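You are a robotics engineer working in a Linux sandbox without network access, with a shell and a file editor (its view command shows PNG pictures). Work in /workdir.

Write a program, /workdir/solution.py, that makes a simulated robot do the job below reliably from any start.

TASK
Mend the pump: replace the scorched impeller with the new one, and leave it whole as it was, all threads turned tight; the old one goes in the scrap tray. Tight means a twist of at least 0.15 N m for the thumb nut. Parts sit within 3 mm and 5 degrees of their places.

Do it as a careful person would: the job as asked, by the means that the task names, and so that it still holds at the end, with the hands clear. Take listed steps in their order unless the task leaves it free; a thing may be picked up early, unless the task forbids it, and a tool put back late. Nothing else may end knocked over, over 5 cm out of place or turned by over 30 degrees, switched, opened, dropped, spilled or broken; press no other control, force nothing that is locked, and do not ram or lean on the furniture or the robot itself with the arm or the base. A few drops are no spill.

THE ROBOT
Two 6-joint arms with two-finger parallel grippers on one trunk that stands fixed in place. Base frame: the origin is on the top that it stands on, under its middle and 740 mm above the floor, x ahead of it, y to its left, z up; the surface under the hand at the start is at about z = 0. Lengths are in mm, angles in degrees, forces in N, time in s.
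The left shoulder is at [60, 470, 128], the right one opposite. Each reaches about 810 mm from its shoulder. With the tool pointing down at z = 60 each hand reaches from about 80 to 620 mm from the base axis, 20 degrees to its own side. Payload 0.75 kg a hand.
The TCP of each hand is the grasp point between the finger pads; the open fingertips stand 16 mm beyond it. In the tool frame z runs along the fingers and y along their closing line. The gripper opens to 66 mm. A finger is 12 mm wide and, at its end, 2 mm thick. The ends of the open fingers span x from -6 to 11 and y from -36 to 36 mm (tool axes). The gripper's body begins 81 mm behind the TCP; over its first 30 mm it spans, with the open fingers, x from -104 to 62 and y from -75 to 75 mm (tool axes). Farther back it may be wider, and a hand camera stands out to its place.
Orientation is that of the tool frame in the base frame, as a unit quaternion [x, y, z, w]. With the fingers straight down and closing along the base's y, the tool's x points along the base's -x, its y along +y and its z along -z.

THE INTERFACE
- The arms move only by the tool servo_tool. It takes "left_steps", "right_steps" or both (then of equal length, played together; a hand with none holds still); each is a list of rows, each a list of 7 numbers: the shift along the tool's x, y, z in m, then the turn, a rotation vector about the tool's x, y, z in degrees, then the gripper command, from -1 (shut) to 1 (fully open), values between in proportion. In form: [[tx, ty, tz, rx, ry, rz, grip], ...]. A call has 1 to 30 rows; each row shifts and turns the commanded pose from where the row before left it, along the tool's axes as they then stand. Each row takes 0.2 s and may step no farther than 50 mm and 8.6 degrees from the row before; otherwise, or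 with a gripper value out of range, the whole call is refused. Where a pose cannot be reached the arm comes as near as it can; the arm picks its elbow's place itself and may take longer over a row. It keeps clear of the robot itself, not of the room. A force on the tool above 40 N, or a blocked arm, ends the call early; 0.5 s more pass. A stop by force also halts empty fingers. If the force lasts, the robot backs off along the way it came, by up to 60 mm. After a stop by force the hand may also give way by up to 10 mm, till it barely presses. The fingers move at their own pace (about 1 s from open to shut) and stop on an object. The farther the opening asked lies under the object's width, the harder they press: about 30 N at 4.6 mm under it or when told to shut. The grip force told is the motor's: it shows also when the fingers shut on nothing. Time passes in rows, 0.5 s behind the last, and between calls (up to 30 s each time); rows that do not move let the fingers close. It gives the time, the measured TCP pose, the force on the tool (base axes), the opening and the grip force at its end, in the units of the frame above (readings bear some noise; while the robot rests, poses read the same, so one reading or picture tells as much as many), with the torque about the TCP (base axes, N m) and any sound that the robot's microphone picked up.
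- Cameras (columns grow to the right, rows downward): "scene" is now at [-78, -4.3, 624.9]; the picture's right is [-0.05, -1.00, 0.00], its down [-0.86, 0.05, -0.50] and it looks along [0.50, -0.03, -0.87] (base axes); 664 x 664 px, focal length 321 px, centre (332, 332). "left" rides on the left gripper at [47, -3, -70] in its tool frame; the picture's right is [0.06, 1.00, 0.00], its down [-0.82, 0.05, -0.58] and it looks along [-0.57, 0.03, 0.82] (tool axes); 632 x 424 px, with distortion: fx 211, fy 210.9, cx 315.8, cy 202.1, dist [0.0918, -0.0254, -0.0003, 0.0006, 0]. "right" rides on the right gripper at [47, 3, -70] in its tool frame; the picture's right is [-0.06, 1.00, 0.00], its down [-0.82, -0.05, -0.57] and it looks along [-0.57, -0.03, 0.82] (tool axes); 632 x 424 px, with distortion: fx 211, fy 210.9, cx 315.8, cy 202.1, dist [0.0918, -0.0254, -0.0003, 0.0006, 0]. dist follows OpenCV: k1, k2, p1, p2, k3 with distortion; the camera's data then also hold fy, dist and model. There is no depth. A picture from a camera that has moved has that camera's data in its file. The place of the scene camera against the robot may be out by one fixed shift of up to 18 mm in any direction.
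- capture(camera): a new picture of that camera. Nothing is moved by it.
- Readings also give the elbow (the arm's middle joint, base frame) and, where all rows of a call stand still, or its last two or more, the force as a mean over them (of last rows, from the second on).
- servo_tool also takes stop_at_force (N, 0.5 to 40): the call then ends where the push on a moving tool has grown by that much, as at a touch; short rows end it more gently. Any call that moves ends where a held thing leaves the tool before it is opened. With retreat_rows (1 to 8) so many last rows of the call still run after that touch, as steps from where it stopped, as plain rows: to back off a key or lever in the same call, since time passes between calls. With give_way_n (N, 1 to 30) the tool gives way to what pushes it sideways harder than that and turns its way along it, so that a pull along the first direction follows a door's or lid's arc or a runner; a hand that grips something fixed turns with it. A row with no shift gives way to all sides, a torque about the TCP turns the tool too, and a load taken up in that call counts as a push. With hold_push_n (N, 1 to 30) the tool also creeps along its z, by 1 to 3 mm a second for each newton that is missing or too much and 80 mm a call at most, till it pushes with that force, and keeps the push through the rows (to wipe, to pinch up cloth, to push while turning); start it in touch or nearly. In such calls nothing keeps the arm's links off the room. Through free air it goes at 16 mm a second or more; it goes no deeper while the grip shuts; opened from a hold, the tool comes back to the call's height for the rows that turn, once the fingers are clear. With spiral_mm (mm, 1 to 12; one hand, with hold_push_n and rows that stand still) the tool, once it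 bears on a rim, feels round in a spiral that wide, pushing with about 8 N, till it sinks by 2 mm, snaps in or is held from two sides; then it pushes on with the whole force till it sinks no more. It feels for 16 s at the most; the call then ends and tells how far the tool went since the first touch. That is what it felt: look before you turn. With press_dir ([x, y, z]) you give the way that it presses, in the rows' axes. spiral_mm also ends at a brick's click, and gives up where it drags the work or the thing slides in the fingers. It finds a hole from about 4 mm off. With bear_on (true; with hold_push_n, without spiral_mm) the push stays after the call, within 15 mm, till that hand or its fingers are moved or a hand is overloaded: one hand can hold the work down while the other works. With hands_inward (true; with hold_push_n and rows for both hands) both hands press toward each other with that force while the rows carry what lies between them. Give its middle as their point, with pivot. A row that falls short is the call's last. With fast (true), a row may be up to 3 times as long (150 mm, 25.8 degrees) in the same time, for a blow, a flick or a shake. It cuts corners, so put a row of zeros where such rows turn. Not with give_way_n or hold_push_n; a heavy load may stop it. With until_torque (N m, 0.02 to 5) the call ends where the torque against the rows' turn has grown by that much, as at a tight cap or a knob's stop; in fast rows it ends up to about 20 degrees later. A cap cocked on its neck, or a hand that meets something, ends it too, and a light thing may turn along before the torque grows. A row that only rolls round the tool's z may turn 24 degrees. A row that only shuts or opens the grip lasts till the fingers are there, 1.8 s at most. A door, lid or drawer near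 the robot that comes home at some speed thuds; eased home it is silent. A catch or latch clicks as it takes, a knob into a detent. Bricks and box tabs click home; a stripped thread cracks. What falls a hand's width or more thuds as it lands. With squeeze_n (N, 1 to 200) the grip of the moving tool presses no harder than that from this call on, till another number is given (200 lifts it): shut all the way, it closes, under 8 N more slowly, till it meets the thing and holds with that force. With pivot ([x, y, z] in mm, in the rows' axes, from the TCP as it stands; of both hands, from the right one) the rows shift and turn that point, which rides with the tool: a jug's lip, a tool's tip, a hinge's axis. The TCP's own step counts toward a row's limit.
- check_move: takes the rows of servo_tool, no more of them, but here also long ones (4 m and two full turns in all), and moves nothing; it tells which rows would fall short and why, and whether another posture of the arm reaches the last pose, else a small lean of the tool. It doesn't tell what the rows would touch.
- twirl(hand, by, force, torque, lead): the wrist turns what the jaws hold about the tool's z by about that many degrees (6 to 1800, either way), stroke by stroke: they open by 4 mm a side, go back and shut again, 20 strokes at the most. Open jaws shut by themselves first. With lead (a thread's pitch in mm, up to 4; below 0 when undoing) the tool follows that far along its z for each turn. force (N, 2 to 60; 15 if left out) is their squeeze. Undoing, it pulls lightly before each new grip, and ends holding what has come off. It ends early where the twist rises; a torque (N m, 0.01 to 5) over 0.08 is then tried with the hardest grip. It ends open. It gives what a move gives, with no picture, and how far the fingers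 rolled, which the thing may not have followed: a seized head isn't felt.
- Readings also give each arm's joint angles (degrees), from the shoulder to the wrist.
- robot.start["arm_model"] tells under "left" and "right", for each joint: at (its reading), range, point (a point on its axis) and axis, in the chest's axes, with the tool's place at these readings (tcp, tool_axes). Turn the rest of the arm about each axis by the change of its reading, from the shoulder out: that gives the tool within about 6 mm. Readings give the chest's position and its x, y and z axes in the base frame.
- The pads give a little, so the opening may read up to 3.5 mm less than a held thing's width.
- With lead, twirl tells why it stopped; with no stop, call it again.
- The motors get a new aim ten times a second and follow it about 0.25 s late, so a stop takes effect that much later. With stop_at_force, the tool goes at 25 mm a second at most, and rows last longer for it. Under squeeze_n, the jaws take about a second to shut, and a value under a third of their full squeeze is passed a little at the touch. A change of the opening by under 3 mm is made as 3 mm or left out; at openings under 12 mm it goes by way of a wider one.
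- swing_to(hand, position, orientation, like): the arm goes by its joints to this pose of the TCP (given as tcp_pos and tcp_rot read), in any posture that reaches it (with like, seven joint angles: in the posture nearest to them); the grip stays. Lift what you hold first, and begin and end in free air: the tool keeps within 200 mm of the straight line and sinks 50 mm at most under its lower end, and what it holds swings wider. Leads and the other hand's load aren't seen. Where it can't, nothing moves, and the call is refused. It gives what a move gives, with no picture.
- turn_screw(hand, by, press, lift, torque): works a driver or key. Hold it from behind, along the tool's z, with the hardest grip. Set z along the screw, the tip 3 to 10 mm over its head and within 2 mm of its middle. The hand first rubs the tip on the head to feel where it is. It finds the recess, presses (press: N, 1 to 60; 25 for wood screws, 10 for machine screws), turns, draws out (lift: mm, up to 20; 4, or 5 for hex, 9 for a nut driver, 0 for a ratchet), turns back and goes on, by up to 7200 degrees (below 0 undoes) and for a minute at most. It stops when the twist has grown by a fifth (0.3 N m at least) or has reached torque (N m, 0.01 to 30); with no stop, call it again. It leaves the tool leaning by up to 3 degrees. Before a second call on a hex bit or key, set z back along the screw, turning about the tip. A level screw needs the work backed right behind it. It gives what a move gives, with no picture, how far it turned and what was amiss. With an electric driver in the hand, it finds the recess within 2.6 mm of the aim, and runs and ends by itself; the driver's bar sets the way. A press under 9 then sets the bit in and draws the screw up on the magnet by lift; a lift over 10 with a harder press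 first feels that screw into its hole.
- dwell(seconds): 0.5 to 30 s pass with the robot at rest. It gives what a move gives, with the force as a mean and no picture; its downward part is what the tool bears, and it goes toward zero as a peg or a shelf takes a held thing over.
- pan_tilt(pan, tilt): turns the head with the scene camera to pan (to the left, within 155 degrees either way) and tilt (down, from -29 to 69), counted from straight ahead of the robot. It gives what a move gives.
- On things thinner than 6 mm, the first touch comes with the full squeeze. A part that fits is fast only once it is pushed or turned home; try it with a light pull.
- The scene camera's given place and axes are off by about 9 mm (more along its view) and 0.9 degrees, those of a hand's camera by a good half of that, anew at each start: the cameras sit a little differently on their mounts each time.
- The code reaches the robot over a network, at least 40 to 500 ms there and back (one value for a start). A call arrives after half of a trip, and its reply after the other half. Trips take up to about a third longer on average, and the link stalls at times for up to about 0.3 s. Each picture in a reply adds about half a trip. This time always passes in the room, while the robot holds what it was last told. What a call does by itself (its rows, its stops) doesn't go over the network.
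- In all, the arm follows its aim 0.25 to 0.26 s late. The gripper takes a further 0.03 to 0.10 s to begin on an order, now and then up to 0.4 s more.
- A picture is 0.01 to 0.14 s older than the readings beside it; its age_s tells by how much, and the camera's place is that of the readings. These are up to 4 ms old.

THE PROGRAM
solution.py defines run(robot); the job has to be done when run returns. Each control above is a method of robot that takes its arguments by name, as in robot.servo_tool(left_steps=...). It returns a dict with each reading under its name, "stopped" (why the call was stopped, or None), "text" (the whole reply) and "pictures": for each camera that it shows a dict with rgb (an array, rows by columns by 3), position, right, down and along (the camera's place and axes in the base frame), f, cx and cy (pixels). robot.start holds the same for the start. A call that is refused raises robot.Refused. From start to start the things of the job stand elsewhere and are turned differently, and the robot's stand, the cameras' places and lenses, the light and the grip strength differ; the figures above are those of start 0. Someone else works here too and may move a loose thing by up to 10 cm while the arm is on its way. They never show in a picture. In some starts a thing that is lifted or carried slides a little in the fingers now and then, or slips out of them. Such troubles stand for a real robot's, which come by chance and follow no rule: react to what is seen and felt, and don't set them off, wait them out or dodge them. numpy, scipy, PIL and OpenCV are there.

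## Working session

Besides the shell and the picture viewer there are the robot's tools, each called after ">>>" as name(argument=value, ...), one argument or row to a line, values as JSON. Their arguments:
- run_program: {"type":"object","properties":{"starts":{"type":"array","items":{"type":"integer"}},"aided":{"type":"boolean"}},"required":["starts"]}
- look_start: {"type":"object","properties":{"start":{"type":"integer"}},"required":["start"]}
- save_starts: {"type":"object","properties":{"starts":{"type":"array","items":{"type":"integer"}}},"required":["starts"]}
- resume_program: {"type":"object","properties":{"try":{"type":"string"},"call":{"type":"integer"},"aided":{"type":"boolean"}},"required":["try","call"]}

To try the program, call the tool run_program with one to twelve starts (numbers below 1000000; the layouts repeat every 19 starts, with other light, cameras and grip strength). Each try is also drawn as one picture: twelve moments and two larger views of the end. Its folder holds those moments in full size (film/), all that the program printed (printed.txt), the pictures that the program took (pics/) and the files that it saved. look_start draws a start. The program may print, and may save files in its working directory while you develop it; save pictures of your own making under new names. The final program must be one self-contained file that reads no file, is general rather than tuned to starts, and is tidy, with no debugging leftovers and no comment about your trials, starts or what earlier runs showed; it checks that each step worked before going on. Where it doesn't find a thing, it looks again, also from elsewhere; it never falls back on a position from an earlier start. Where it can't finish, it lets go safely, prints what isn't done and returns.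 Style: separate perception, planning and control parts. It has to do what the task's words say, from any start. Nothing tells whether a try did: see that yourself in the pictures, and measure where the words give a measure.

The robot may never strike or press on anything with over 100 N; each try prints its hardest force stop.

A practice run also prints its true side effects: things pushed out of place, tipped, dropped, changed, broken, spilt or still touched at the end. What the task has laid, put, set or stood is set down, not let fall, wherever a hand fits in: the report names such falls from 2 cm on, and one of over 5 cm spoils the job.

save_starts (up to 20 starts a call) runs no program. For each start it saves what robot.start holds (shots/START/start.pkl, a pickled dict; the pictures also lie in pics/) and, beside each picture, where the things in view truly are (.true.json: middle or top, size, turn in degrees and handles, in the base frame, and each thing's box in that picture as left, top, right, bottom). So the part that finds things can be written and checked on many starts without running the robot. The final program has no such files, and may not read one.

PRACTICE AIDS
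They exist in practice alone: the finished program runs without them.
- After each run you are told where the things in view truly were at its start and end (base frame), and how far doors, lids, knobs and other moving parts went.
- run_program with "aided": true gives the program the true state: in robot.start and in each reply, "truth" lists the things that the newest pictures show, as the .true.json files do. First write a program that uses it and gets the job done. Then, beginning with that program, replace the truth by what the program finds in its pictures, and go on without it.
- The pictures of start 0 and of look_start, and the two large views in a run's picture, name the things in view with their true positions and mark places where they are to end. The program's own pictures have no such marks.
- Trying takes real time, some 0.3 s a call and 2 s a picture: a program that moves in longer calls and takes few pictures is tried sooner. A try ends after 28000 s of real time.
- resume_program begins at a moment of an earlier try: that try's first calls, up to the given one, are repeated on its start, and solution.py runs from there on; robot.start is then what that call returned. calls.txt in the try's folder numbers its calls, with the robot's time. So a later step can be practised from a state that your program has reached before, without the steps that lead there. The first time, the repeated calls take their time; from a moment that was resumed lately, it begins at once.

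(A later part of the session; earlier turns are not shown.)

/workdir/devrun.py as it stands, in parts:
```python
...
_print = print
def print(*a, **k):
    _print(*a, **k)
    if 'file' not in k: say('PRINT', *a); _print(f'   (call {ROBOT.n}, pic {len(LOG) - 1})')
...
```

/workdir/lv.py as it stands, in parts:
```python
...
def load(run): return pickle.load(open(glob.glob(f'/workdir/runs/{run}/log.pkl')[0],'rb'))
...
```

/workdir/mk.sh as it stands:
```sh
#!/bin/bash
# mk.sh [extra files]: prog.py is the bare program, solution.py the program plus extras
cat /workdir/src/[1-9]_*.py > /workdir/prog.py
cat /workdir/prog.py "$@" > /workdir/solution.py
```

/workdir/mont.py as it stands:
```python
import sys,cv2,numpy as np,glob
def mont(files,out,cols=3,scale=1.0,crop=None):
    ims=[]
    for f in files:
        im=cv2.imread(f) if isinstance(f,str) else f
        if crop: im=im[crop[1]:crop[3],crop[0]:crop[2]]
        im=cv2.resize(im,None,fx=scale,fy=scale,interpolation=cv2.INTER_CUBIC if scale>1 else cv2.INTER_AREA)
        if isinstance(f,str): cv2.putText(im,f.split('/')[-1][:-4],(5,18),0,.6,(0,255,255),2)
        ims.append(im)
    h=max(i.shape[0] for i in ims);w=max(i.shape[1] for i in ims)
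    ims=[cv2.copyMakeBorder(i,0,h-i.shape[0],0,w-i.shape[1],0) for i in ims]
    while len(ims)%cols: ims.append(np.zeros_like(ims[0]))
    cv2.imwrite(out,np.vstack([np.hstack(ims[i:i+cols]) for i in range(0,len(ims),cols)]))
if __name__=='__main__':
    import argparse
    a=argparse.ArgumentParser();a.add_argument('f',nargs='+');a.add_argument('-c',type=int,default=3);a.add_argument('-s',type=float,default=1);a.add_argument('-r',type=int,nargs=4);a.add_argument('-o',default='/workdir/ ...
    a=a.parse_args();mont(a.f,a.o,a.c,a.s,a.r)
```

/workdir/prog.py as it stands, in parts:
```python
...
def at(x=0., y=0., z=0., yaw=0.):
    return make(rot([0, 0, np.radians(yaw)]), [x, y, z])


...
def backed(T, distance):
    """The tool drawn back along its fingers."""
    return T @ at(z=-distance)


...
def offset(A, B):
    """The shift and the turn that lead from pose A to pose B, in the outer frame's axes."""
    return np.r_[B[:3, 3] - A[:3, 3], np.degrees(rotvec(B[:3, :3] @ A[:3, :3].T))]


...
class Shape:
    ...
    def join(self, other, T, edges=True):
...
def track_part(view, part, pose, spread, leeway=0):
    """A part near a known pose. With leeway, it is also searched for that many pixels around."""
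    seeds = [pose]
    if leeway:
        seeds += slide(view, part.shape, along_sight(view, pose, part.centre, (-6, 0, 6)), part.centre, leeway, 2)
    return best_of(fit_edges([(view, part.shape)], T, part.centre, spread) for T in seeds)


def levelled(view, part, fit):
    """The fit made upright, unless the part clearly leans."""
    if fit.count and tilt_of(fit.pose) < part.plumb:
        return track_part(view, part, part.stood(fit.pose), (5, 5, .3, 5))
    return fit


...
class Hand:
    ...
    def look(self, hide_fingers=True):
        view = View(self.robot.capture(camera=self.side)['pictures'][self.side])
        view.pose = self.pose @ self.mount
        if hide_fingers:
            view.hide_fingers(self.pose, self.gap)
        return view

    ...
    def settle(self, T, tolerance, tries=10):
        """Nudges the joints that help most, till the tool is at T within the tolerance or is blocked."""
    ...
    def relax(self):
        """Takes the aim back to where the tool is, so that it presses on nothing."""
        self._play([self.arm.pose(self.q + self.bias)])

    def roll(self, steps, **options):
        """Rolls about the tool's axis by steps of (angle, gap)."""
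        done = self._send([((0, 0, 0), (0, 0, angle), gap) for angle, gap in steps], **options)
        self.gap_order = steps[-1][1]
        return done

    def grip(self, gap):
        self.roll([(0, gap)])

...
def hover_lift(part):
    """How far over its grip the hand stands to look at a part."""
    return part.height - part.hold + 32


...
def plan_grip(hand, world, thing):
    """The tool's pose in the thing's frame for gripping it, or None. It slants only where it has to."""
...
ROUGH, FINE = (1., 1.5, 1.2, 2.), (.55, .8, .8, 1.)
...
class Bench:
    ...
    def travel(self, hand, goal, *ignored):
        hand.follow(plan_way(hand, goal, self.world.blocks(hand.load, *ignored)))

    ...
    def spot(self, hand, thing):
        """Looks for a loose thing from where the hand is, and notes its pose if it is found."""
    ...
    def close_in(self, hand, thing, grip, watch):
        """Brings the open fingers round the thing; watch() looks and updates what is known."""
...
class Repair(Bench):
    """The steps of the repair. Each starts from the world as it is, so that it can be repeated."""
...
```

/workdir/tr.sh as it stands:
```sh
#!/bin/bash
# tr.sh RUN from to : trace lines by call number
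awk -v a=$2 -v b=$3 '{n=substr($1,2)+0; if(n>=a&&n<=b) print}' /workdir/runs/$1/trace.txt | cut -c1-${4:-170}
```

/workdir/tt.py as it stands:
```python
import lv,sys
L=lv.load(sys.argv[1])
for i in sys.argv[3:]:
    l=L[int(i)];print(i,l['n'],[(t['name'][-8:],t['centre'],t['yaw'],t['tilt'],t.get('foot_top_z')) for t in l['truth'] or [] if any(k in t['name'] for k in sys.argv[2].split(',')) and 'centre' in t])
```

View /workdir/v/a.png

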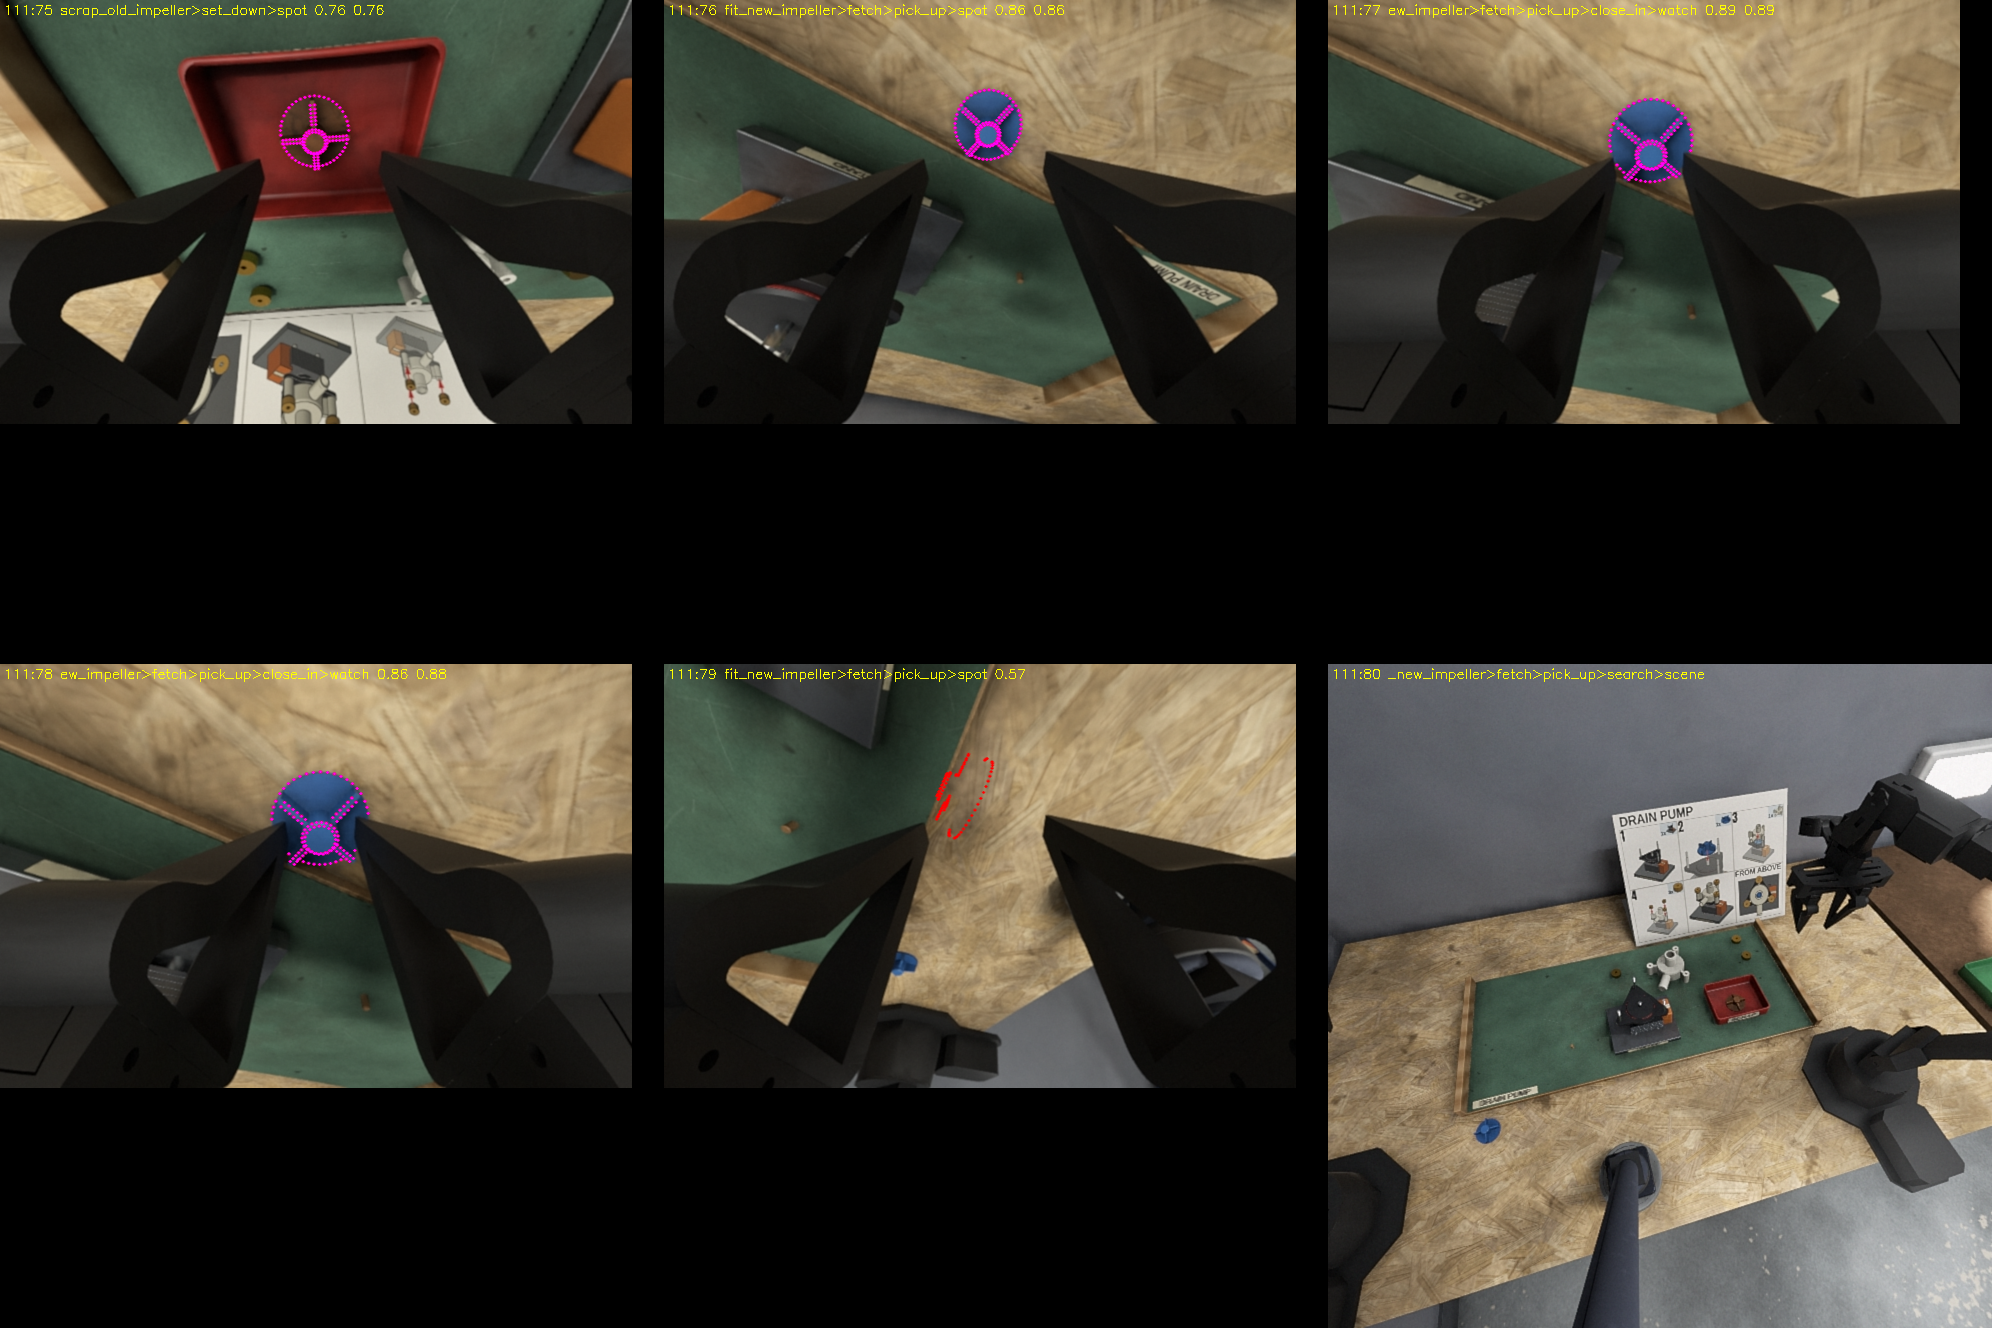

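```bash
cd /workdir; python - <<'E'
import pickle
C=pickle.load(open('runs/052_start111/calls.pkl','rb'))
for n,name,k,r in C:
    if n in (317,318,319,320,321):
        print(n,name,k); print('\n'.join(l for l in r['text'].split('\n') if not l.startswith(('left','chest','head '))));print()
E
ls runs/052_start111; grep -l "roll 1 (0, 30)" runs/05*/trace.txt runs/049*/trace.txt | while read f; do echo $f; grep -A200 "roll 1 (0, 30)" $f | grep -m1 "roll 1 (0, 0)"; done; python tt.py 052_start111 impeller 77 78 79 80
```

```text
317 servo_tool {'right_steps': [[-0.0003, -0.0004, 0.0005, 0.15, -0.09, 0.13, -0.09090909090909094]]}
t: 602.5
right_tcp_pos: [164.8, -26.0, 21.2]
right_tcp_rot: [-0.264, 0.964, -0.015, 0.01]
right_wrist_force: [0.3, -2.0, 0.8]
right_torque: [-0.03, -0.01, -0.02]
right_finger_gap: 30.4
right_grip_force: 0.1
right_joint angles: [77.5, 28.6, 0.0, 89.7, -2.0, 62.9, 47.8]
right_elbow: [102.1, -279.0, 363.0]
right joints allow a turn about the tool's z of: [120.0, -220.0]

318 servo_tool {'right_steps': [[-0.0008, 0.0012, -0.0068, -0.7, -0.49, -0.08, -0.09090909090909094]]}
t: 603.5
right_tcp_pos: [164.8, -26.0, 21.1]
right_tcp_rot: [-0.264, 0.964, -0.016, 0.01]
right_wrist_force: [0.3, 1.1, -0.2]
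right_torque: [-0.01, -0.01, -0.01]
right_finger_gap: 30.4
right_grip_force: 0.0
right_joint angles: [77.5, 28.6, 0.0, 89.7, -2.0, 62.9, 47.8]
right_elbow: [102.1, -279.0, 363.0]
right joints allow a turn about the tool's z of: [120.0, -220.0]

319 capture {'camera': 'right'}
taken

320 servo_tool {'right_steps': [[0.0, 0.0, 0.0, 0.0, 0.0, 0.0, -1.0]]}
t: 605.3
right_tcp_pos: [132.9, 23.7, 91.4]
right_tcp_rot: [-0.236, 0.966, 0.105, -0.008]
right_wrist_force: [-0.3, -0.6, -0.5]
right_mean force: [-1.44, 3.86, 2.57]
right_torque: [-0.11, -0.06, 0.02]
right_finger_gap: 66.0
right_grip_force: 0.2
right_joint angles: [79.3, 24.0, 0.0, 83.7, 6.6, 61.9, 49.1]
right_elbow: [92.9, -297.1, 378.2]
right joints allow a turn about the tool's z of: [120.0, -220.0]
stops so far: 1, the hardest at 256 N
stopped in row 1 (right hand): the force on the tool passed its limit at 256 N (the readings are from after the stop); the commanded pose is now the measured one

321 servo_tool {'right_steps': [[-0.0, 0.0007, -0.0045, -0.43, -0.34, -0.05, -0.09090909090909094]]}
t: 606.3
right_tcp_pos: [131.5, 26.8, 99.5]
right_tcp_rot: [-0.237, 0.965, 0.115, -0.004]
right_wrist_force: [0.8, 3.4, -0.7]
right_torque: [-0.07, 0.07, 0.01]
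right_finger_gap: 29.9
right_grip_force: 0.1
right_joint angles: [79.5, 23.3, 0.0, 83.5, 6.6, 61.6, 49.3]
right_elbow: [91.1, -299.9, 380.2]
right joints allow a turn about the tool's z of: [120.0, -220.0]
stops so far: 1, the hardest at 256 N

calls.pkl
calls.txt
cp0.pkl
cp1.pkl
cp10.pkl
cp11.pkl
cp12.pkl
cp2.pkl
cp3.pkl
cp4.pkl
cp5.pkl
cp6.pkl
cp7.pkl
cp8.pkl
cp9.pkl
film
film.png
log.pkl
pics
printed.txt
solution.py
trace.txt
runs/050_start71/trace.txt
[354 t608 p6]   roll 1 (0, 0) True twist -0.02 l tip [172.74 -39.8   14.03] F[ 0.1  2.2 -0.1] gap 14.7
runs/051_start100/trace.txt
[378 t760 p2]   roll 1 (0, 0) True twist 0.06 l tip [250.17 163.35  16.91] F[ 0.8 -0.1  1.2] gap 14.7
runs/052_start104/trace.txt
[360 t652 p89]   roll 1 (0, 0) True twist -0.02 l tip [169.17 -23.24  12.8 ] F[-1.   1.4  0.3] gap 14.9
runs/052_start109/trace.txt
[331 t555 p83]   roll 1 (0, 0) True twist -0.05 l tip [171.71 -39.26  13.71] F[0.3 1.2 0.2] gap 14.6
runs/052_start111/trace.txt
[374 t706 p89]   roll 1 (0, 0) True twist -0.03 r tip [143.01 246.86   5.12] F[-1.  -3.2  0.8] gap 1.0
runs/052_start117/trace.txt
[324 t583 p83]   roll 1 (0, 0) True twist -0.01 r tip [158.35 -49.3    7.29] F[0.  0.3 0.5] gap 15.0
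runs/049_start98/trace.txt
[310 t539 p2]   roll 1 (0, 0) True twist 0.02 r tip [158.46 -49.34   6.77] F[-0.6  0.8  0.4] gap 14.8
77 312 [('impeller', [159.0, -28.0, 9.0], 77.0, 0, [0.0, 17.0])]
78 319 [('impeller', [159.0, -28.0, 9.0], 77.0, 0, [0.0, 17.0])]
79 326 [('impeller', [143.0, 241.0, 9.0], -176.0, 0, [0.0, 17.0])]
80 328 [('impeller', [143.0, 241.0, 9.0], -176.0, 0, [0.0, 17.0]), ('impeller', [277.0, -295.0, 24.0], -90.0, 0, [15.0, 32.0])]
```

```bash
cd /workdir; python lv.py 052_start111 78 049_start98 2 050_start71 6 -c 3 -s 4 -r 240 90 400 220 -n; python - <<'E'
import cv2,numpy as np
im=cv2.imread('/workdir/v/a.png').astype(np.float32)
cv2.imwrite('/workdir/v/a.png',np.clip(255*(im/255)**.55,0,255).astype(np.uint8))
E
```

```text
(no output)
```

View /workdir/v/a.png

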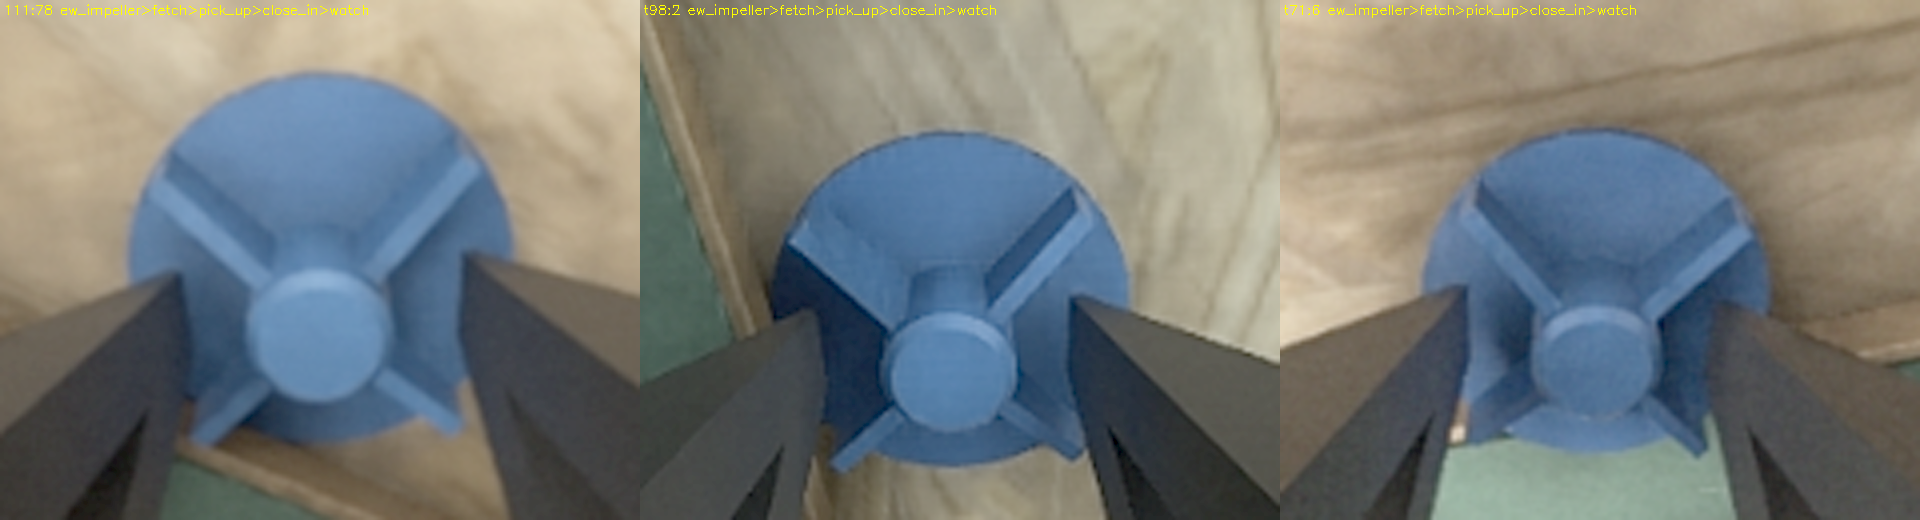

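```bash
cd /workdir; cat > xg.py <<'E'

# ---------------------------------------------------------------- hub grip experiment
def experiment(self):
    world, thing, hand = self.world, self.world.new, self.worker
    part = thing.part; rng = np.random.default_rng(SEED)
    self.travel(hand, thing.pose @ backed(plan_grip(hand, world, thing), hover_lift(part)), thing)
    self.spot(hand, thing)
    base = plan_grip(hand, world, thing); hand.grip(30)
    def watch():
        view = hand.look()
        thing.pose = levelled(view, part, track_part(view, part, thing.pose, (4, 4, 4, 5), leeway=10)).pose
    self.close_in(hand, thing, base, watch)
    for height, squeeze, count in PLAN:
        gaps = []
        for i in range(count):
            if i % 3 == 0: watch()
            goal = thing.pose @ at(*rng.normal(0, .6, 2), height - 6.5 + rng.normal(0, .5), rng.normal(0, 1)) @ base
            hand.settle(goal, FINE, tries=3); hand.relax()
            rel = offset(thing.pose @ base, hand.pose)
            try:
                hand.roll([(0, 0)], squeeze_n=squeeze)
            except Mishap as m:
                _print('BLOWUP', height, squeeze, i, rel, m, np.array(gaps)); return
            gaps.append(hand.gap)
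            hand.roll([(0, 30)], squeeze_n=200)
        _print('ok', height, squeeze, np.array(gaps))
Repair.fit_new_impeller = experiment
E
cat > cfg_r.py <<'E'
LAST, TRIES, LEAVE = 99, 1, False
RESUME = [('052_start111', 6, 7)]
SEED, PLAN = 1, [(11, 200, 40), (6.5, 7, 30), (6.5, 200, 50)]
E
./mk.sh devrun.py cfg_r.py xg.py
```

```text
(no output)
```

>>> resume_program(
  try="052_start111",
  call=303,
  aided=true,
)

```text
start 111: the program ran to its end; ended at 1100 s after 450 calls; force stops 1, the hardest at 1199 N; side effects: pump motor tipped; pump impeller on the floor; pump motor was pushed out of place; picture: runs/053_start111/film.png
truly, at the start (base frame, mm): pump housing middle [273.0, -80.0, 113.0], turned -90.0 degrees; new impeller middle [159.0, -28.0, 13.0], turned 77.0 degrees; thumb nut middle [327.0, -80.0, 118.0], turned -90.0 degrees; thumb nut middle [259.0, -36.0, 118.0], turned -90.0 degrees; thumb nut middle [259.0, -123.0, 118.0], turned -90.0 degrees; pump scrap top [281.0, -295.0, 15.0], turned -90.0 degrees; scrap tray middle [281.0, -295.0, 25.0], turned -90.0 degrees; pump motor middle [280.0, -80.0, 67.0], turned -90.0 degrees; pump leaflet middle [613.0, -329.0, 133.0], turned -89.0 degrees; pump job board middle [341.0, -80.0, 17.0], turned -90.0 degrees
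truly, at the end (base frame, mm): thumb nut middle [645.0, -501.0, 284.0], turned -84.0 degrees; thumb nut middle [588.0, -334.0, 117.0], turned -52.0 degrees; scorched impeller middle [502.0, -340.0, 92.0], turned 33.0 degrees; pump motor middle [378.0, -198.0, 94.0], turned -154.0 degrees; pump job board middle [415.0, -138.0, 41.0], turned -90.0 degrees
RESUMING 052_start111 6
6 fit the new impeller call 303 | ok 11 200 [14.3 14.3 14.3 14.3 14.3 14.3 14.3 14.3 14.3 14.3 14.3 14.3 14.3 14.3 14.3 14.3 14.3 14.3 14.3 14.3 14.3 14.3 14.3 14.3 14.3 14.3 14.3 14.3 14.3 14.3 14.3 14.3 14.3 14.3 14.3 14.3 14.3 14.3 14.3
 14.3]
ok 6.5 7 [15.1 14.8 15.3 15.3 15.1 15.3 15.6 15.3 15.1 14.8 15.6 15.1 15.1 14.8 15.3 15.1 15.6 15.1 15.1 15.1 15.1 16.1 14.8 15.3 14.8 15.6 15.3 15.1 15.3 15.1]
BLOWUP 6.5 200 9 [-1.21 -0.43 -1.8  -0.02  0.13  1.86] the right arm was stopped: stopped in row 1 (right hand): the force on the tool passed its limit at 1199 N (the readings are from after the stop); the commanded pose is now the measured one [14.6 14.6 14.8 14.8 14.8 14.6 14.6 14.8 15.1]
DONE 1100.2 324
   (call 753, pic 30)
```

```bash
cd /workdir; ./tr.sh 052_start111 420 450 | grep -v REPLY | cut -c1-170 | tail -32; echo; ./tr.sh 052_start102 462 482 | cut -c1-170 | head -50
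```

```text
[421 t878 p102]   settle 4 [-0.09  0.56  0.86 -0.41 -0.09  0.06] [-0.8 -4.   1. ]
[422 t878 p103]     track new impeller 0.85 83 [ 1.01 -0.32 -0.67  0.63  1.11 -0.03]
[422 t878 p103]     track new impeller 0.78 76 [ 0.16 -0.26  0.03  0.08  0.21 -0.33]
[423 t880 p103]   follow 6 r tip [136.61 269.76   5.52] F[-0.8 -7.1  0.3] gap 51.5 err [-1.17  1.24  0.3 ] j [ 82.  62.  42.  16.  30. -22.]
[433 t891 p103]   settle 10 [-0.2   0.33  0.83 -0.99 -0.25  0.31] [-0.8 -1.3  0.5]
[435 t892 p104]     track new impeller 0.77 75 [ 1.1  -0.37  0.21 -0.11  1.1   0.14]
[435 t892 p104]     track new impeller 0.72 71 [ 0.22 -0.05 -0.   -0.03  0.24 -0.52]
[437 t894 p104]   settle 2 [-0.19 -0.22 -0.72  0.03  0.37 -0.54] [1.3 9.3 2.1]
[439 t896 p105]     track new impeller 0.67 66 [-0.82 -0.03  0.23  0.42  1.49  0.96]
[439 t896 p105]     track new impeller 0.62 61 [ 0.22 -0.25 -0.04 -0.04  0.21 -0.34]
[440 t898 p105]   roll 1 (0, 0) True twist -0.01 r tip [137.93 268.05   4.81] F[0.4 4.  2.2] gap 42.6
[441 t900 p105]   follow 5 r tip [138.51 265.7   19.77] F[ 0.4  0.3 -2.2] gap 42.6 err [  0.5   -2.16 -14.81] j [ 82.  60.  43.  13.  31. -18.]
[442 t900 p106]     track new impeller 0.8 71 [-1.17  0.72  0.06  1.04  1.31  0.1 ]
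[442 t900 p106] PARK
[442 t900 p106] parking [226.81  62.01  11.  ]
[443 t906 p106]   follow 22 r tip [217.02  67.6   70.67] F[ 1.1 -1.2 17.3] gap 42.6 err [-4.99  2.31 19.3 ] j [  57.   42.   67.   52.   76. -105.]
[444 t906 p107]     track new impeller 0.8 71 [-0.3   0.15 -0.14 -0.16 -0.12  0.25]
[444 t906 p107] SET_DOWN
[445 t909 p107]   follow 8 r tip [220.16  70.59  71.12] F[ -6.7 -16.4  29.1] gap 42.6 err [-2.3   5.23 39.55] j [  56.   42.   67.   53.   75. -104.]
[446 t910 p107]   push [ 0.   0.  -2.5] [0 0 0] r tip [220.4   71.03  71.13] F[ -6.9 -16.9  31. ] gap 42.6
[447 t911 p107]   push [ 0.   0.  -2.5] [0 0 0] r tip [220.8   71.36  71.33] F[ -4.1 -14.9  35. ] gap 42.6
[447 t911 p107] PRINT something lies where the new impeller is to go; trying again
[447 t911 p107] RECOVER
[448 t915 p107]   follow 12 r tip [219.67  71.95 104.67] F[-0.1 -0.2 -2.8] gap 42.6 err [ -1.01   0.59 -11.78] j [  56.   40.   65.   52.   78. -101.]
[448 t915 p107] PARK
[448 t915 p107] parking [ 446.67 -342.78   11.  ]
[449 t922 p107]   follow 26 r tip [ 432.89 -332.99   32.98] F[-0.1 -0.6 -1.9] gap 42.1 err [-15.81   5.16 -18.03] j [   0.    9.  135.   85.   39. -129.]
[450 t922 p108]     track new impeller 0.76 68 [-0.19 -0.74 -0.48 -0.67 -0.45  2.75]
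[450 t922 p108] SET_DOWN

[462 t671 p113]     track housing 0.74 167 [ 0.    0.01 -0.    0.   -0.    0.  ]
[462 t671 p113]     pump 0 0.87 34 [ 0.38 -0.27  0.17  0.04 -0.21  0.09]
[462 t671 p113]     pump 30 0.87 34 [ 0.4  -0.27  0.21  0.04 -0.24  0.09]
[462 t671 p113]   load [  0.     0.43 102.4 ] tilt 0.2 err [0.1 1.1 0.5]
[463 t672 p113]   push [ 0.  0. -3.] [-0. -0. -0.] l tip [274.76  16.6  128.83] F[ 1.1 -2.8  0.2] gap 25.0
[464 t672 p114]     track housing 0.79 177 [ 0.   -0.01 -0.01 -0.    0.01 -0.01]
[464 t672 p114]     pump 0 0.82 32 [ 0.18 -0.   -0.01  0.12 -0.05  0.08]
[464 t672 p114]     pump 30 0.87 33 [ 0.05  0.04  0.06 -0.98  0.05  0.02]
[464 t672 p114]   load [-0.32 -0.73 97.73] tilt 1.3 err [-0.2 -1.6  0.8]
[465 t674 p114]   push [ 0.  0. -3.] [-0.25 -0.   -0.  ] l tip [274.71  14.38 126.54] F[ 1.3 -1.7  1.1] gap 25.0
[466 t674 p115]     track housing 0.75 169 [-0.    0.01  0.03  0.01 -0.02  0.01]
[466 t674 p115]     pump 0 0.88 35 [-0.07  0.11  0.09  0.03  0.02  0.03]
[466 t674 p115]     pump 30 0.82 33 [ 0.16  0.03  0.03  2.04 -0.14  0.12]
[466 t674 p115]   load [-0.18 -0.79 95.45] tilt 1.2 err [-0.1 -1.6  0.5]
[467 t675 p115]   push [ 0.  0. -3.] [-0.22 -0.   -0.  ] l tip [274.5   14.19 119.57] F[ 0.9 -2.6  0.3] gap 25.0
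[468 t675 p116]     track housing 0.73 164 [ 0.01  0.    0.02  0.01 -0.03  0.  ]
[468 t675 p116]     pump 0 0.7 33 [-0.04 -0.31 -0.03  0.06  0.01  0.05]
[468 t675 p116]     pump 30 0.84 37 [ 0.03 -0.42 -0.38  1.17 -0.05  0.13]
[468 t675 p116]   load [-0.52  1.17 88.96] tilt 0.3 err [-0.3  1.   1.1]
[469 t676 p116]   push [ 0.  0. -3.] [-0. -0. -0.] l tip [274.64  17.08 117.44] F[ 0.8 -3.1  3.8] gap 25.0
[470 t676 p117]     track housing 0.71 160 [ 0.02  0.   -0.01  0.01 -0.03 -0.  ]
[470 t676 p117]     pump 0 0.81 44 [ 0.07 -0.09 -0.09 -0.18 -0.02 -0.03]
[470 t676 p117]   load [-0.45  0.99 86.54] tilt 0.2 err [-0.2  0.8  0.7]
[471 t677 p117]   push [ 0.   -0.03 -3.  ] [-0. -0. -0.] l tip [274.71  16.49 117.04] F[ 0.9 -2.   8.7] gap 25.0
[472 t677 p118]     track housing 0.71 161 [ 0.33  0.02 -0.01  0.02 -0.53 -0.05]
[472 t677 p118]     pump 0 0.71 41 [ 0.03 -0.33 -0.62  0.08  0.02  0.02]
[472 t677 p118]   load [-0.03  1.07 86.64] tilt 0.4 err [-0.1  1.   1.7]
[473 t678 p118]   push [ 0.  0. -3.] [-0. -0. -0.] l tip [274.66  16.89 117.56] F[ 0.2 -1.5 10.4] gap 25.0
[474 t678 p119]     track housing 0.73 166 [ 0.01  0.13  0.06  0.2  -0.03  0.02]
[474 t678 p119]     pump 0 0.65 39 [-0.17 -0.06 -0.25 -0.02  0.11  0.04]
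[474 t678 p119]     pump 30 0.74 29 [-1.26 -2.07 -5.72 -0.72  1.11 -0.  ]
[474 t678 p119] PRINT the pump is not seen clearly; trying again
[474 t678 p119] RECOVER
[475 t682 p119]   follow 12 l tip [274.55  16.77 158.87] F[-2.7  5.3 -2.7] gap 25.0 err [-0.11 -0.21 -3.69] j [64. 30. 58.  3. 92. 67.]
[475 t682 p119] REST
[476 t687 p119]   follow 22 l tip [269.19 391.34 230.8 ] F[ 0.3 -0.6 -1.7] gap 25.0 err [-0.92  1.58  0.8 ] j [ 18. -25. 112.   3.  94.  23.]
[476 t687 p119] REST
[477 t687 p120] INSERT
[478 t692 p120]   follow 19 l tip [272.15  16.44 174.07] F[-2.4  4.9 -2.9] gap 25.0 err [-2.73  0.57 -1.88] j [64. 30. 54.  4. 95. 68.]
[479 t692 p121]     track housing 0.74 169 [ 0.1   0.   -0.01  0.03 -0.13  0.06]
[479 t692 p121]     pump 40 0.86 84 [ 0.01  0.63  1.23 -0.27 -0.21 -0.43]
[479 t692 p121]   load [ -2.14  -0.46 141.9 ] tilt 0.7 err [ 0.  -0.1  0. ]
```

```bash
cd /workdir; ./tr.sh 052_start104 778 940 | grep -v "  push" | cut -c1-170 | head -130
```

```text
[778 t1219 p215]   follow 5 l tip [346.44 141.32  44.8 ] F[ 0.1 -0.1 -2.5] gap 21.1 err [-0.31  0.69 -0.57] j [49. 20. 95.  2. 64. 73.]
[779 t1219 p216]     track thumb nut 0.91 41 [ 0.28 -0.22 -0.23 -0.17  0.04  0.  ]
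[779 t1219 p216] INSERT
[780 t1223 p216] REPLY stopped in row 9 (left hand): the held thing left the tool; the commanded pose is now the measured one ['heard: thud', 'stopped in row 9 (left hand
[780 t1223 p216] PRINT the thumb nut slipped out of the fingers; trying again
[780 t1223 p216] RECOVER
[782 t1225 p216]   roll 1 (0, 10.0) True twist -0.03 l tip [307.49  63.37 150.26] F[ 2.1 -2.1  0.4] gap 10.1
[783 t1228 p216]   follow 12 l tip [307.41  64.57 196.98] F[-2.8  3.4 -1.8] gap 10.1 err [-0.1   1.29  1.72] j [58. 23. 61.  2. 95. 43.]
[783 t1228 p216] PICK_UP
[783 t1228 p216] ENGAGE
[783 t1228 p216] REST
[784 t1237 p216]   roll 1 (0, 32) True twist -0.02 l tip [307.62  63.87 197.57] F[-1.3  1.   0.2] gap 31.9
[785 t1238 p216]   follow 2 l tip [306.92  64.48 158.17] F[ 1.6 -2.   1.7] gap 31.9 err [-0.54  0.88 -1.07] j [59. 23. 69.  2. 87. 46.]
[786 t1238 p217]     track thumb nut 0.97 71 [ 0.02  0.03 -0.2  -0.12  0.2   0.01]
[786 t1238 p217]     track thumb nut 0.83 82 [ 0.16  0.14 -0.99 -0.04 -0.04 -0.  ]
[786 t1238 p217]     find thumb nut 0.83 82 [ 320.39  119.7    23.92   66.21 -167.15    0.14]
[786 t1238 p217] ENGAGE
[786 t1238 p217] REST
[787 t1258 p217]   follow 15 l tip [326.34 144.28  48.19] F[ 3.3 -2.5 -1.9] gap 31.9 err [-1.61 -0.49  3.59] j [ 32.  14. 117.  57.  51.  68.]
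[788 t1258 p218]     track thumb nut 0.7 69 [ 4.16  4.95  3.6   1.83 -0.12 -0.01]
[788 t1258 p218]     track thumb nut 0.74 53 [-0.09 -0.16 -0.49 -0.03  0.16  0.  ]
[788 t1258 p218]     track thumb nut 0.68 67 [-0.02 -0.06  0.1   0.47 -0.22 -0.02]
[788 t1258 p218]     find thumb nut 0.68 67 [324.53 124.68  27.31   0.05 179.94   0.69]
[788 t1258 p218]     colour 0.66
[788 t1258 p218] CLOSE_IN
[789 t1269 p218]   follow 6 l tip [326.96 134.1   30.14] F[-1.2  2.5  1.1] gap 31.9 err [-0.34  0.31  1.75] j [ 34.  17. 116.  56.  48.  69.]
[791 t1271 p218]   settle 2 [-0.33 -0.02  0.14  0.07 -0.21  0.16] [ 0.   0.7 -1.4]
[792 t1271 p219]     track thumb nut 0.58 56 [ 0.07  0.29 -0.45 -0.39 -0.47 -0.01]
[793 t1273 p219]   follow 4 l tip [323.41 125.83  16.57] F[0.2 0.1 1.8] gap 31.9 err [-1.21  0.71  0.63] j [ 36.  19. 116.  58.  46.  68.]
[794 t1274 p219]   settle 1 [-0.29  0.21  0.62  0.08 -0.09  0.33] [0.6 0.5 1.1]
[796 t1275 p220]     track thumb nut 0.62 58 [-0.01 -0.11 -0.58 -0.91  0.01 -0.01]
[797 t1277 p220]   roll 1 (0, 0) True twist -0.01 l tip [324.22 124.97  17.08] F[ 0.8 -0.7 -0.3] gap 21.8
[798 t1278 p220]   follow 5 l tip [324.83 124.32  48.81] F[ 0.2  0.1 -2.5] gap 21.8 err [ 0.51 -0.6   1.71] j [ 36.  14. 115.  55.  48.  74.]
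[799 t1278 p221]     track thumb nut 0.59 45 [-0.59  0.    0.41  0.35 -1.49 -0.  ]
[799 t1278 p221]     track thumb nut 0.69 55 [ 0.16  0.03 -0.63 -1.99  6.04 -0.  ]
[799 t1278 p221]     track thumb nut 0.64 47 [ 0.01  3.61  3.06 -7.15 -1.18 -0.1 ]
[799 t1278 p221] PARK
[799 t1278 p221] parking [360.5  192.11  11.  ]
[799 t1278 p221] parking [422.52  52.99  11.  ]
[801 t1287 p221]   follow 30 l tip [424.16  44.11  53.28] F[ 1.2 -0.7  0.3] gap 21.8 err [-1.44 -0.69 -1.43] j [  43.   23.  109.  106.   20. -128.]
[802 t1287 p222]     track thumb nut 0.84 61 [ 1.37 -2.13 -0.26  0.64  0.28 -2.45]
[802 t1287 p222] SET_DOWN
[803 t1289 p222]   follow 4 l tip [424.52  47.25  34.3 ] F[ 0.8 -0.5  1.4] gap 21.8 err [ 0.06  0.22 -0.7 ] j [  43.   25.  111.  121.   20. -142.]
[812 t1298 p222]   roll 1 (0, 32) True twist 0.02 l tip [424.7  47.8  19.3] F[ 0.8 -1.  -1. ] gap 31.7
[813 t1300 p222]   follow 7 l tip [424.64  47.92  61.54] F[ 1.1  0.1 -1.4] gap 31.7 err [-0.09  0.08  1.07] j [  43.   22.  111.  113.   18. -133.]
[814 t1300 p223]     track thumb nut 0.71 70 [ 0.9   2.79  0.37  1.01  0.44 -2.91]
[814 t1300 p223]     find thumb nut 0.78 57 [429.36  39.26  18.58 -81.65  62.05  88.22]
[814 t1300 p223]     colour 0.67
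[814 t1300 p223] PICK_UP
[814 t1300 p223] ENGAGE
[814 t1300 p223] REST
[815 t1305 p223]   follow 7 l tip [418.95  73.05  43.74] F[-0.5 -0.1  1.3] gap 31.7 err [-0.59  0.94 -1.62] j [  38.   22.  110.   86.   26. -101.]
[816 t1305 p224]     track thumb nut 0.81 58 [ 1.82 -5.29  1.93 -1.21 -0.43 -1.25]
[816 t1305 p224] CLOSE_IN
[817 t1310 p224]   follow 8 l tip [426.14  47.69  29.74] F[-1.3  0.9  1.1] gap 31.7 err [-0.91 -0.49 -0.26] j [  40.   27.  106.   90.   27. -105.]
[819 t1312 p224]   settle 2 [ 0.17 -0.47 -0.12 -0.19 -0.1   0.07] [-0.3  0.3  0. ]
[820 t1312 p225]     track thumb nut 0.79 55 [-0.36  1.04  0.35  0.38  0.14  0.56]
[821 t1314 p225]   follow 4 l tip [430.14  37.66  20.27] F[-3.1  2.5  1.4] gap 31.7 err [ 0.41 -0.27 -0.37] j [  41.   30.  103.   89.   25. -103.]
[821 t1314 p225]   settle 0 [ 0.41 -0.27 -0.37  0.12 -0.02 -0.1 ] [-3.1  2.5  1.4]
[823 t1315 p226]     track thumb nut 0.85 56 [ 0.62 -0.89 -0.27  3.5   1.25  2.73]
[826 t1318 p226]   settle 3 [ 0.21 -0.01  0.15 -0.23  0.14 -0.15] [ 0.9 -0.1  3.5]
[828 t1319 p227]     track thumb nut 0.75 44 [ 0.47 -0.77 -0.64  4.36  1.71  1.27]
[838 t1330 p227]   settle 10 [-0.1  -0.46  1.22  0.38 -0.22  0.31] [ 1.5 -1.5  4.5]
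[840 t1330 p228]     track thumb nut 0.56 38 [ 0.02 -1.63  0.54  1.66  0.47  1.58]
[846 t1336 p228]   settle 6 [ 0.32  0.37  0.77 -0.42 -0.39  0.58] [0.4 0.1 2.4]
[848 t1337 p229]     track thumb nut 0.66 43 [-2.18  5.55  0.88  4.01  1.67  1.22]
[858 t1347 p229]   settle 10 [ 1.05  1.67 -0.66 -0.04  0.26  0.25] [-0.5  1.4  0.8]
[860 t1348 p230]     track thumb nut 0.6 38 [ 1.54  0.57 -0.97  4.01  1.76  0.93]
[860 t1348 p230] PRINT the fingers do not get round the thumb nut; trying again
[860 t1348 p230] RECOVER
[862 t1350 p230]   roll 1 (0, 41.7) True twist 0.0 l tip [428.58  40.26  21.94] F[-0.1  0.7  0.7] gap 41.8
[863 t1354 p230]   follow 12 l tip [427.46  40.41  61.44] F[ 0.4  1.2 -2.5] gap 41.8 err [-1.02  0.08 -5.42] j [ 45.  25.  93.  29.  31. -35.]
[863 t1354 p230] PICK_UP
[863 t1354 p230] ENGAGE
[863 t1354 p230] REST
[864 t1356 p230]   roll 1 (0, 32) True twist -0.06 l tip [427.91  39.99  62.78] F[ 0.2 -1.2 -1.8] gap 31.7
[865 t1358 p230]   follow 2 l tip [420.4   61.71  51.26] F[ 2.1 -2.5 -1.1] gap 31.7 err [-1.1   1.46 -5.12] j [ 44.  24.  95.  23.  33. -29.]
[866 t1358 p231]     track thumb nut 0.67 40 [-2.31  1.4  -0.94 11.69  5.38  2.  ]
[866 t1358 p231]     find thumb nut 0.84 83 [424.54  46.9   24.33  58.26  69.48 -47.69]
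[866 t1358 p231] ENGAGE
[866 t1358 p231] REST
[867 t1366 p231]   follow 15 l tip [429.59  44.28  57.13] F[-4.4  4.   0.3] gap 31.7 err [ 0.39  1.21 -4.22] j [  45.   49.   44.   12.   88. -113.]
[868 t1366 p232]     track thumb nut 0.85 71 [-2.08 -1.8  -0.76  0.03  0.08  1.56]
[868 t1366 p232]     find thumb nut 0.83 70 [422.52  45.15  23.78  54.68  72.87 -49.99]
[868 t1366 p232] CLOSE_IN
[869 t1371 p232]   follow 6 l tip [424.04  39.09  32.45] F[-0.2  0.6  0.5] gap 31.7 err [ 0.73  0.41 -2.58] j [  46.   50.   46.   12.   85. -112.]
[873 t1375 p232]   settle 4 [ 0.4   0.03 -0.38  0.46  0.27 -0.26] [-1.8  1.8 -0.8]
[874 t1375 p233]     track thumb nut 0.77 68 [-0.55 -0.06 -1.99 -1.03 -0.44 -0.53]
[875 t1377 p233]   follow 5 l tip [421.21  37.28  17.66] F[ 5.1 -4.2  0. ] gap 31.7 err [ 0.74  0.44 -0.58] j [  46.   49.   51.   13.   80. -113.]
[879 t1381 p233]   settle 4 [-0.08  0.53 -0.58  0.18  0.41 -0.15] [ 3.7 -4.4 -0.8]
[881 t1382 p234]     track thumb nut 0.69 59 [ 0.94  0.34  2.47 -0.45 -0.2  -0.27]
[891 t1392 p234]   settle 10 [ 0.88 -1.4   2.72 -0.13 -0.26 -0.13] [-1.6  2.1 -1.3]
[893 t1393 p235]     track thumb nut 0.66 57 [-0.09 -0.01  0.13  2.18  0.88  0.63]
[897 t1397 p235]   settle 4 [-0.2   0.46 -0.36 -0.14  0.02  0.14] [-1.9  1.9 -0.3]
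[899 t1398 p236]     track thumb nut 0.76 65 [-0.02  0.03 -0.34 -0.65 -0.27 -0.44]
[900 t1400 p236]   roll 1 (0, 0) True twist 0.0 l tip [420.29  38.25  20.14] F[-3.7  3.1  0. ] gap 13.7
[901 t1402 p236]   follow 5 l tip [419.5   38.93  43.76] F[ 0.9 -0.1 -2.1] gap 13.7 err [-0.68  0.58 -6.38] j [  46.   49.   45.   12.   87. -112.]
[902 t1402 p237]     track thumb nut 0.96 50 [-1.56  1.09 -0.32 -0.45 -0.11  1.49]
[902 t1402 p237] PARK
[902 t1402 p237] parking [360.5  192.11  11.  ]
[902 t1402 p237] parking [422.52  52.99  11.  ]
[904 t1412 p237]   follow 41 l tip [413.8   51.18  47.54] F[-0.5 -0.5 -1.9] gap 13.7 err [-0.23  0.96 -2.84] j [ 41.  45.  55.  25.  83. 168.]
[905 t1412 p238]     track thumb nut 0.87 46 [ 0.22 -0.06  0.07 -0.26 -0.08 -0.54]
[905 t1412 p238] SET_DOWN
[906 t1414 p238]   follow 4 l tip [412.46  50.37  30.5 ] F[ 1.9 -0.5  0.8] gap 13.7 err [-1.44  0.22  0.19] j [ 41.  46.  57.  25.  80. 167.]
[913 t1421 p238]   roll 1 (0, 32) True twist 0.0 l tip [413.67  49.2   21.4 ] F[-0.3  0.8 -0.3] gap 31.7
[914 t1423 p238]   follow 7 l tip [414.31  49.19  60.  ] F[ 0.6 -0.4 -2.3] gap 31.7 err [ 0.7 -0.1 -2.6] j [ 41.  45.  52.  25.  85. 169.]
[915 t1423 p239]     track thumb nut 0.36 9 [ 1.99 17.78  2.34 -2.25  2.25 -0.63]
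[915 t1423 p239]     track thumb nut 0.92 59 [-0.02 -0.01  0.03 -0.04  0.16  0.  ]
[915 t1423 p239]     find thumb nut 0.92 59 [426.11  54.33  12.25   0.03   0.16  49.33]
[915 t1423 p239] PICK_UP
[915 t1423 p239] ENGAGE
[915 t1423 p239] REST
[916 t1428 p239]   follow 12 l tip [425.87  54.67  56.66] F[ 5.  -4.5  0.3] gap 31.7 err [-0.33  0.29 -1.59] j [ 48.  44.  51.   2.  84. 100.]
[917 t1428 p240]     track thumb nut 0.97 70 [-0.02 -0.03  0.05 -0.05  0.1  -0.  ]
[917 t1428 p240]     find thumb nut 0.97 70 [424.75  54.56  10.35   0.     0.11  58.78]
[917 t1428 p240] CLOSE_IN
[918 t1431 p240]   follow 7 l tip [424.42  54.06  33.37] F[ 1.4 -0.3  2.1] gap 31.7 err [-0.38 -0.52  3.03] j [49. 45. 55.  2. 79. 94.]
[921 t1434 p240]   settle 3 [-0.26 -0.14  1.12  0.27 -0.15  0.14] [-3.2  2.9 -0.2]
[922 t1434 p241]     track thumb nut 0.83 60 [ 0.06  0.08  0.11 -0.61 -0.21  0.  ]
[922 t1434 p241]     track thumb nut 0.83 60 [ 0.02 -0.   -0.04 -0.01 -0.01  0.  ]
[923 t1436 p241]   follow 5 l tip [423.74  55.36  13.79] F[-1.8  0.7  0.5] gap 31.7 err [-0.99  0.53 -1.43] j [49. 46. 57.  2. 77. 94.]
[930 t1443 p241]   settle 7 [-0.25 -0.11 -0.53  0.03  0.02 -0.07] [ 0.9 -0.8 -1.1]
[932 t1444 p242]     track thumb nut 0.92 66 [-0.14 -0.2   0.3  -0.62 -0.18 -0.  ]
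[932 t1444 p242]     track thumb nut 0.92 66 [ 0.04  0.06 -0.1  -0.03  0.    0.  ]
[934 t1446 p242]   settle 2 [-0.02  0.21  0.17 -0.1  -0.2   0.3 ] [ 1.9 -2.5 -1.3]
[936 t1447 p243]     track thumb nut 0.86 62 [ 0.28 -0.31  0.46 -0.57 -0.25 -0.  ]
[936 t1447 p243]     track thumb nut 0.88 63 [ 0.03  0.02 -0.07 -0.03  0.    0.  ]
[937 t1449 p243]   roll 1 (0, 0) True twist -0.01 l tip [424.35  55.25  15.78] F[ 1.  -1.2  0.4] gap 21.8
[938 t1450 p243]   follow 5 l tip [423.49  55.05  47.39] F[ 0.3  0.5 -2.2] gap 21.8 err [-0.85 -0.15  1.6 ] j [49. 44. 54.  2. 81. 94.]
```

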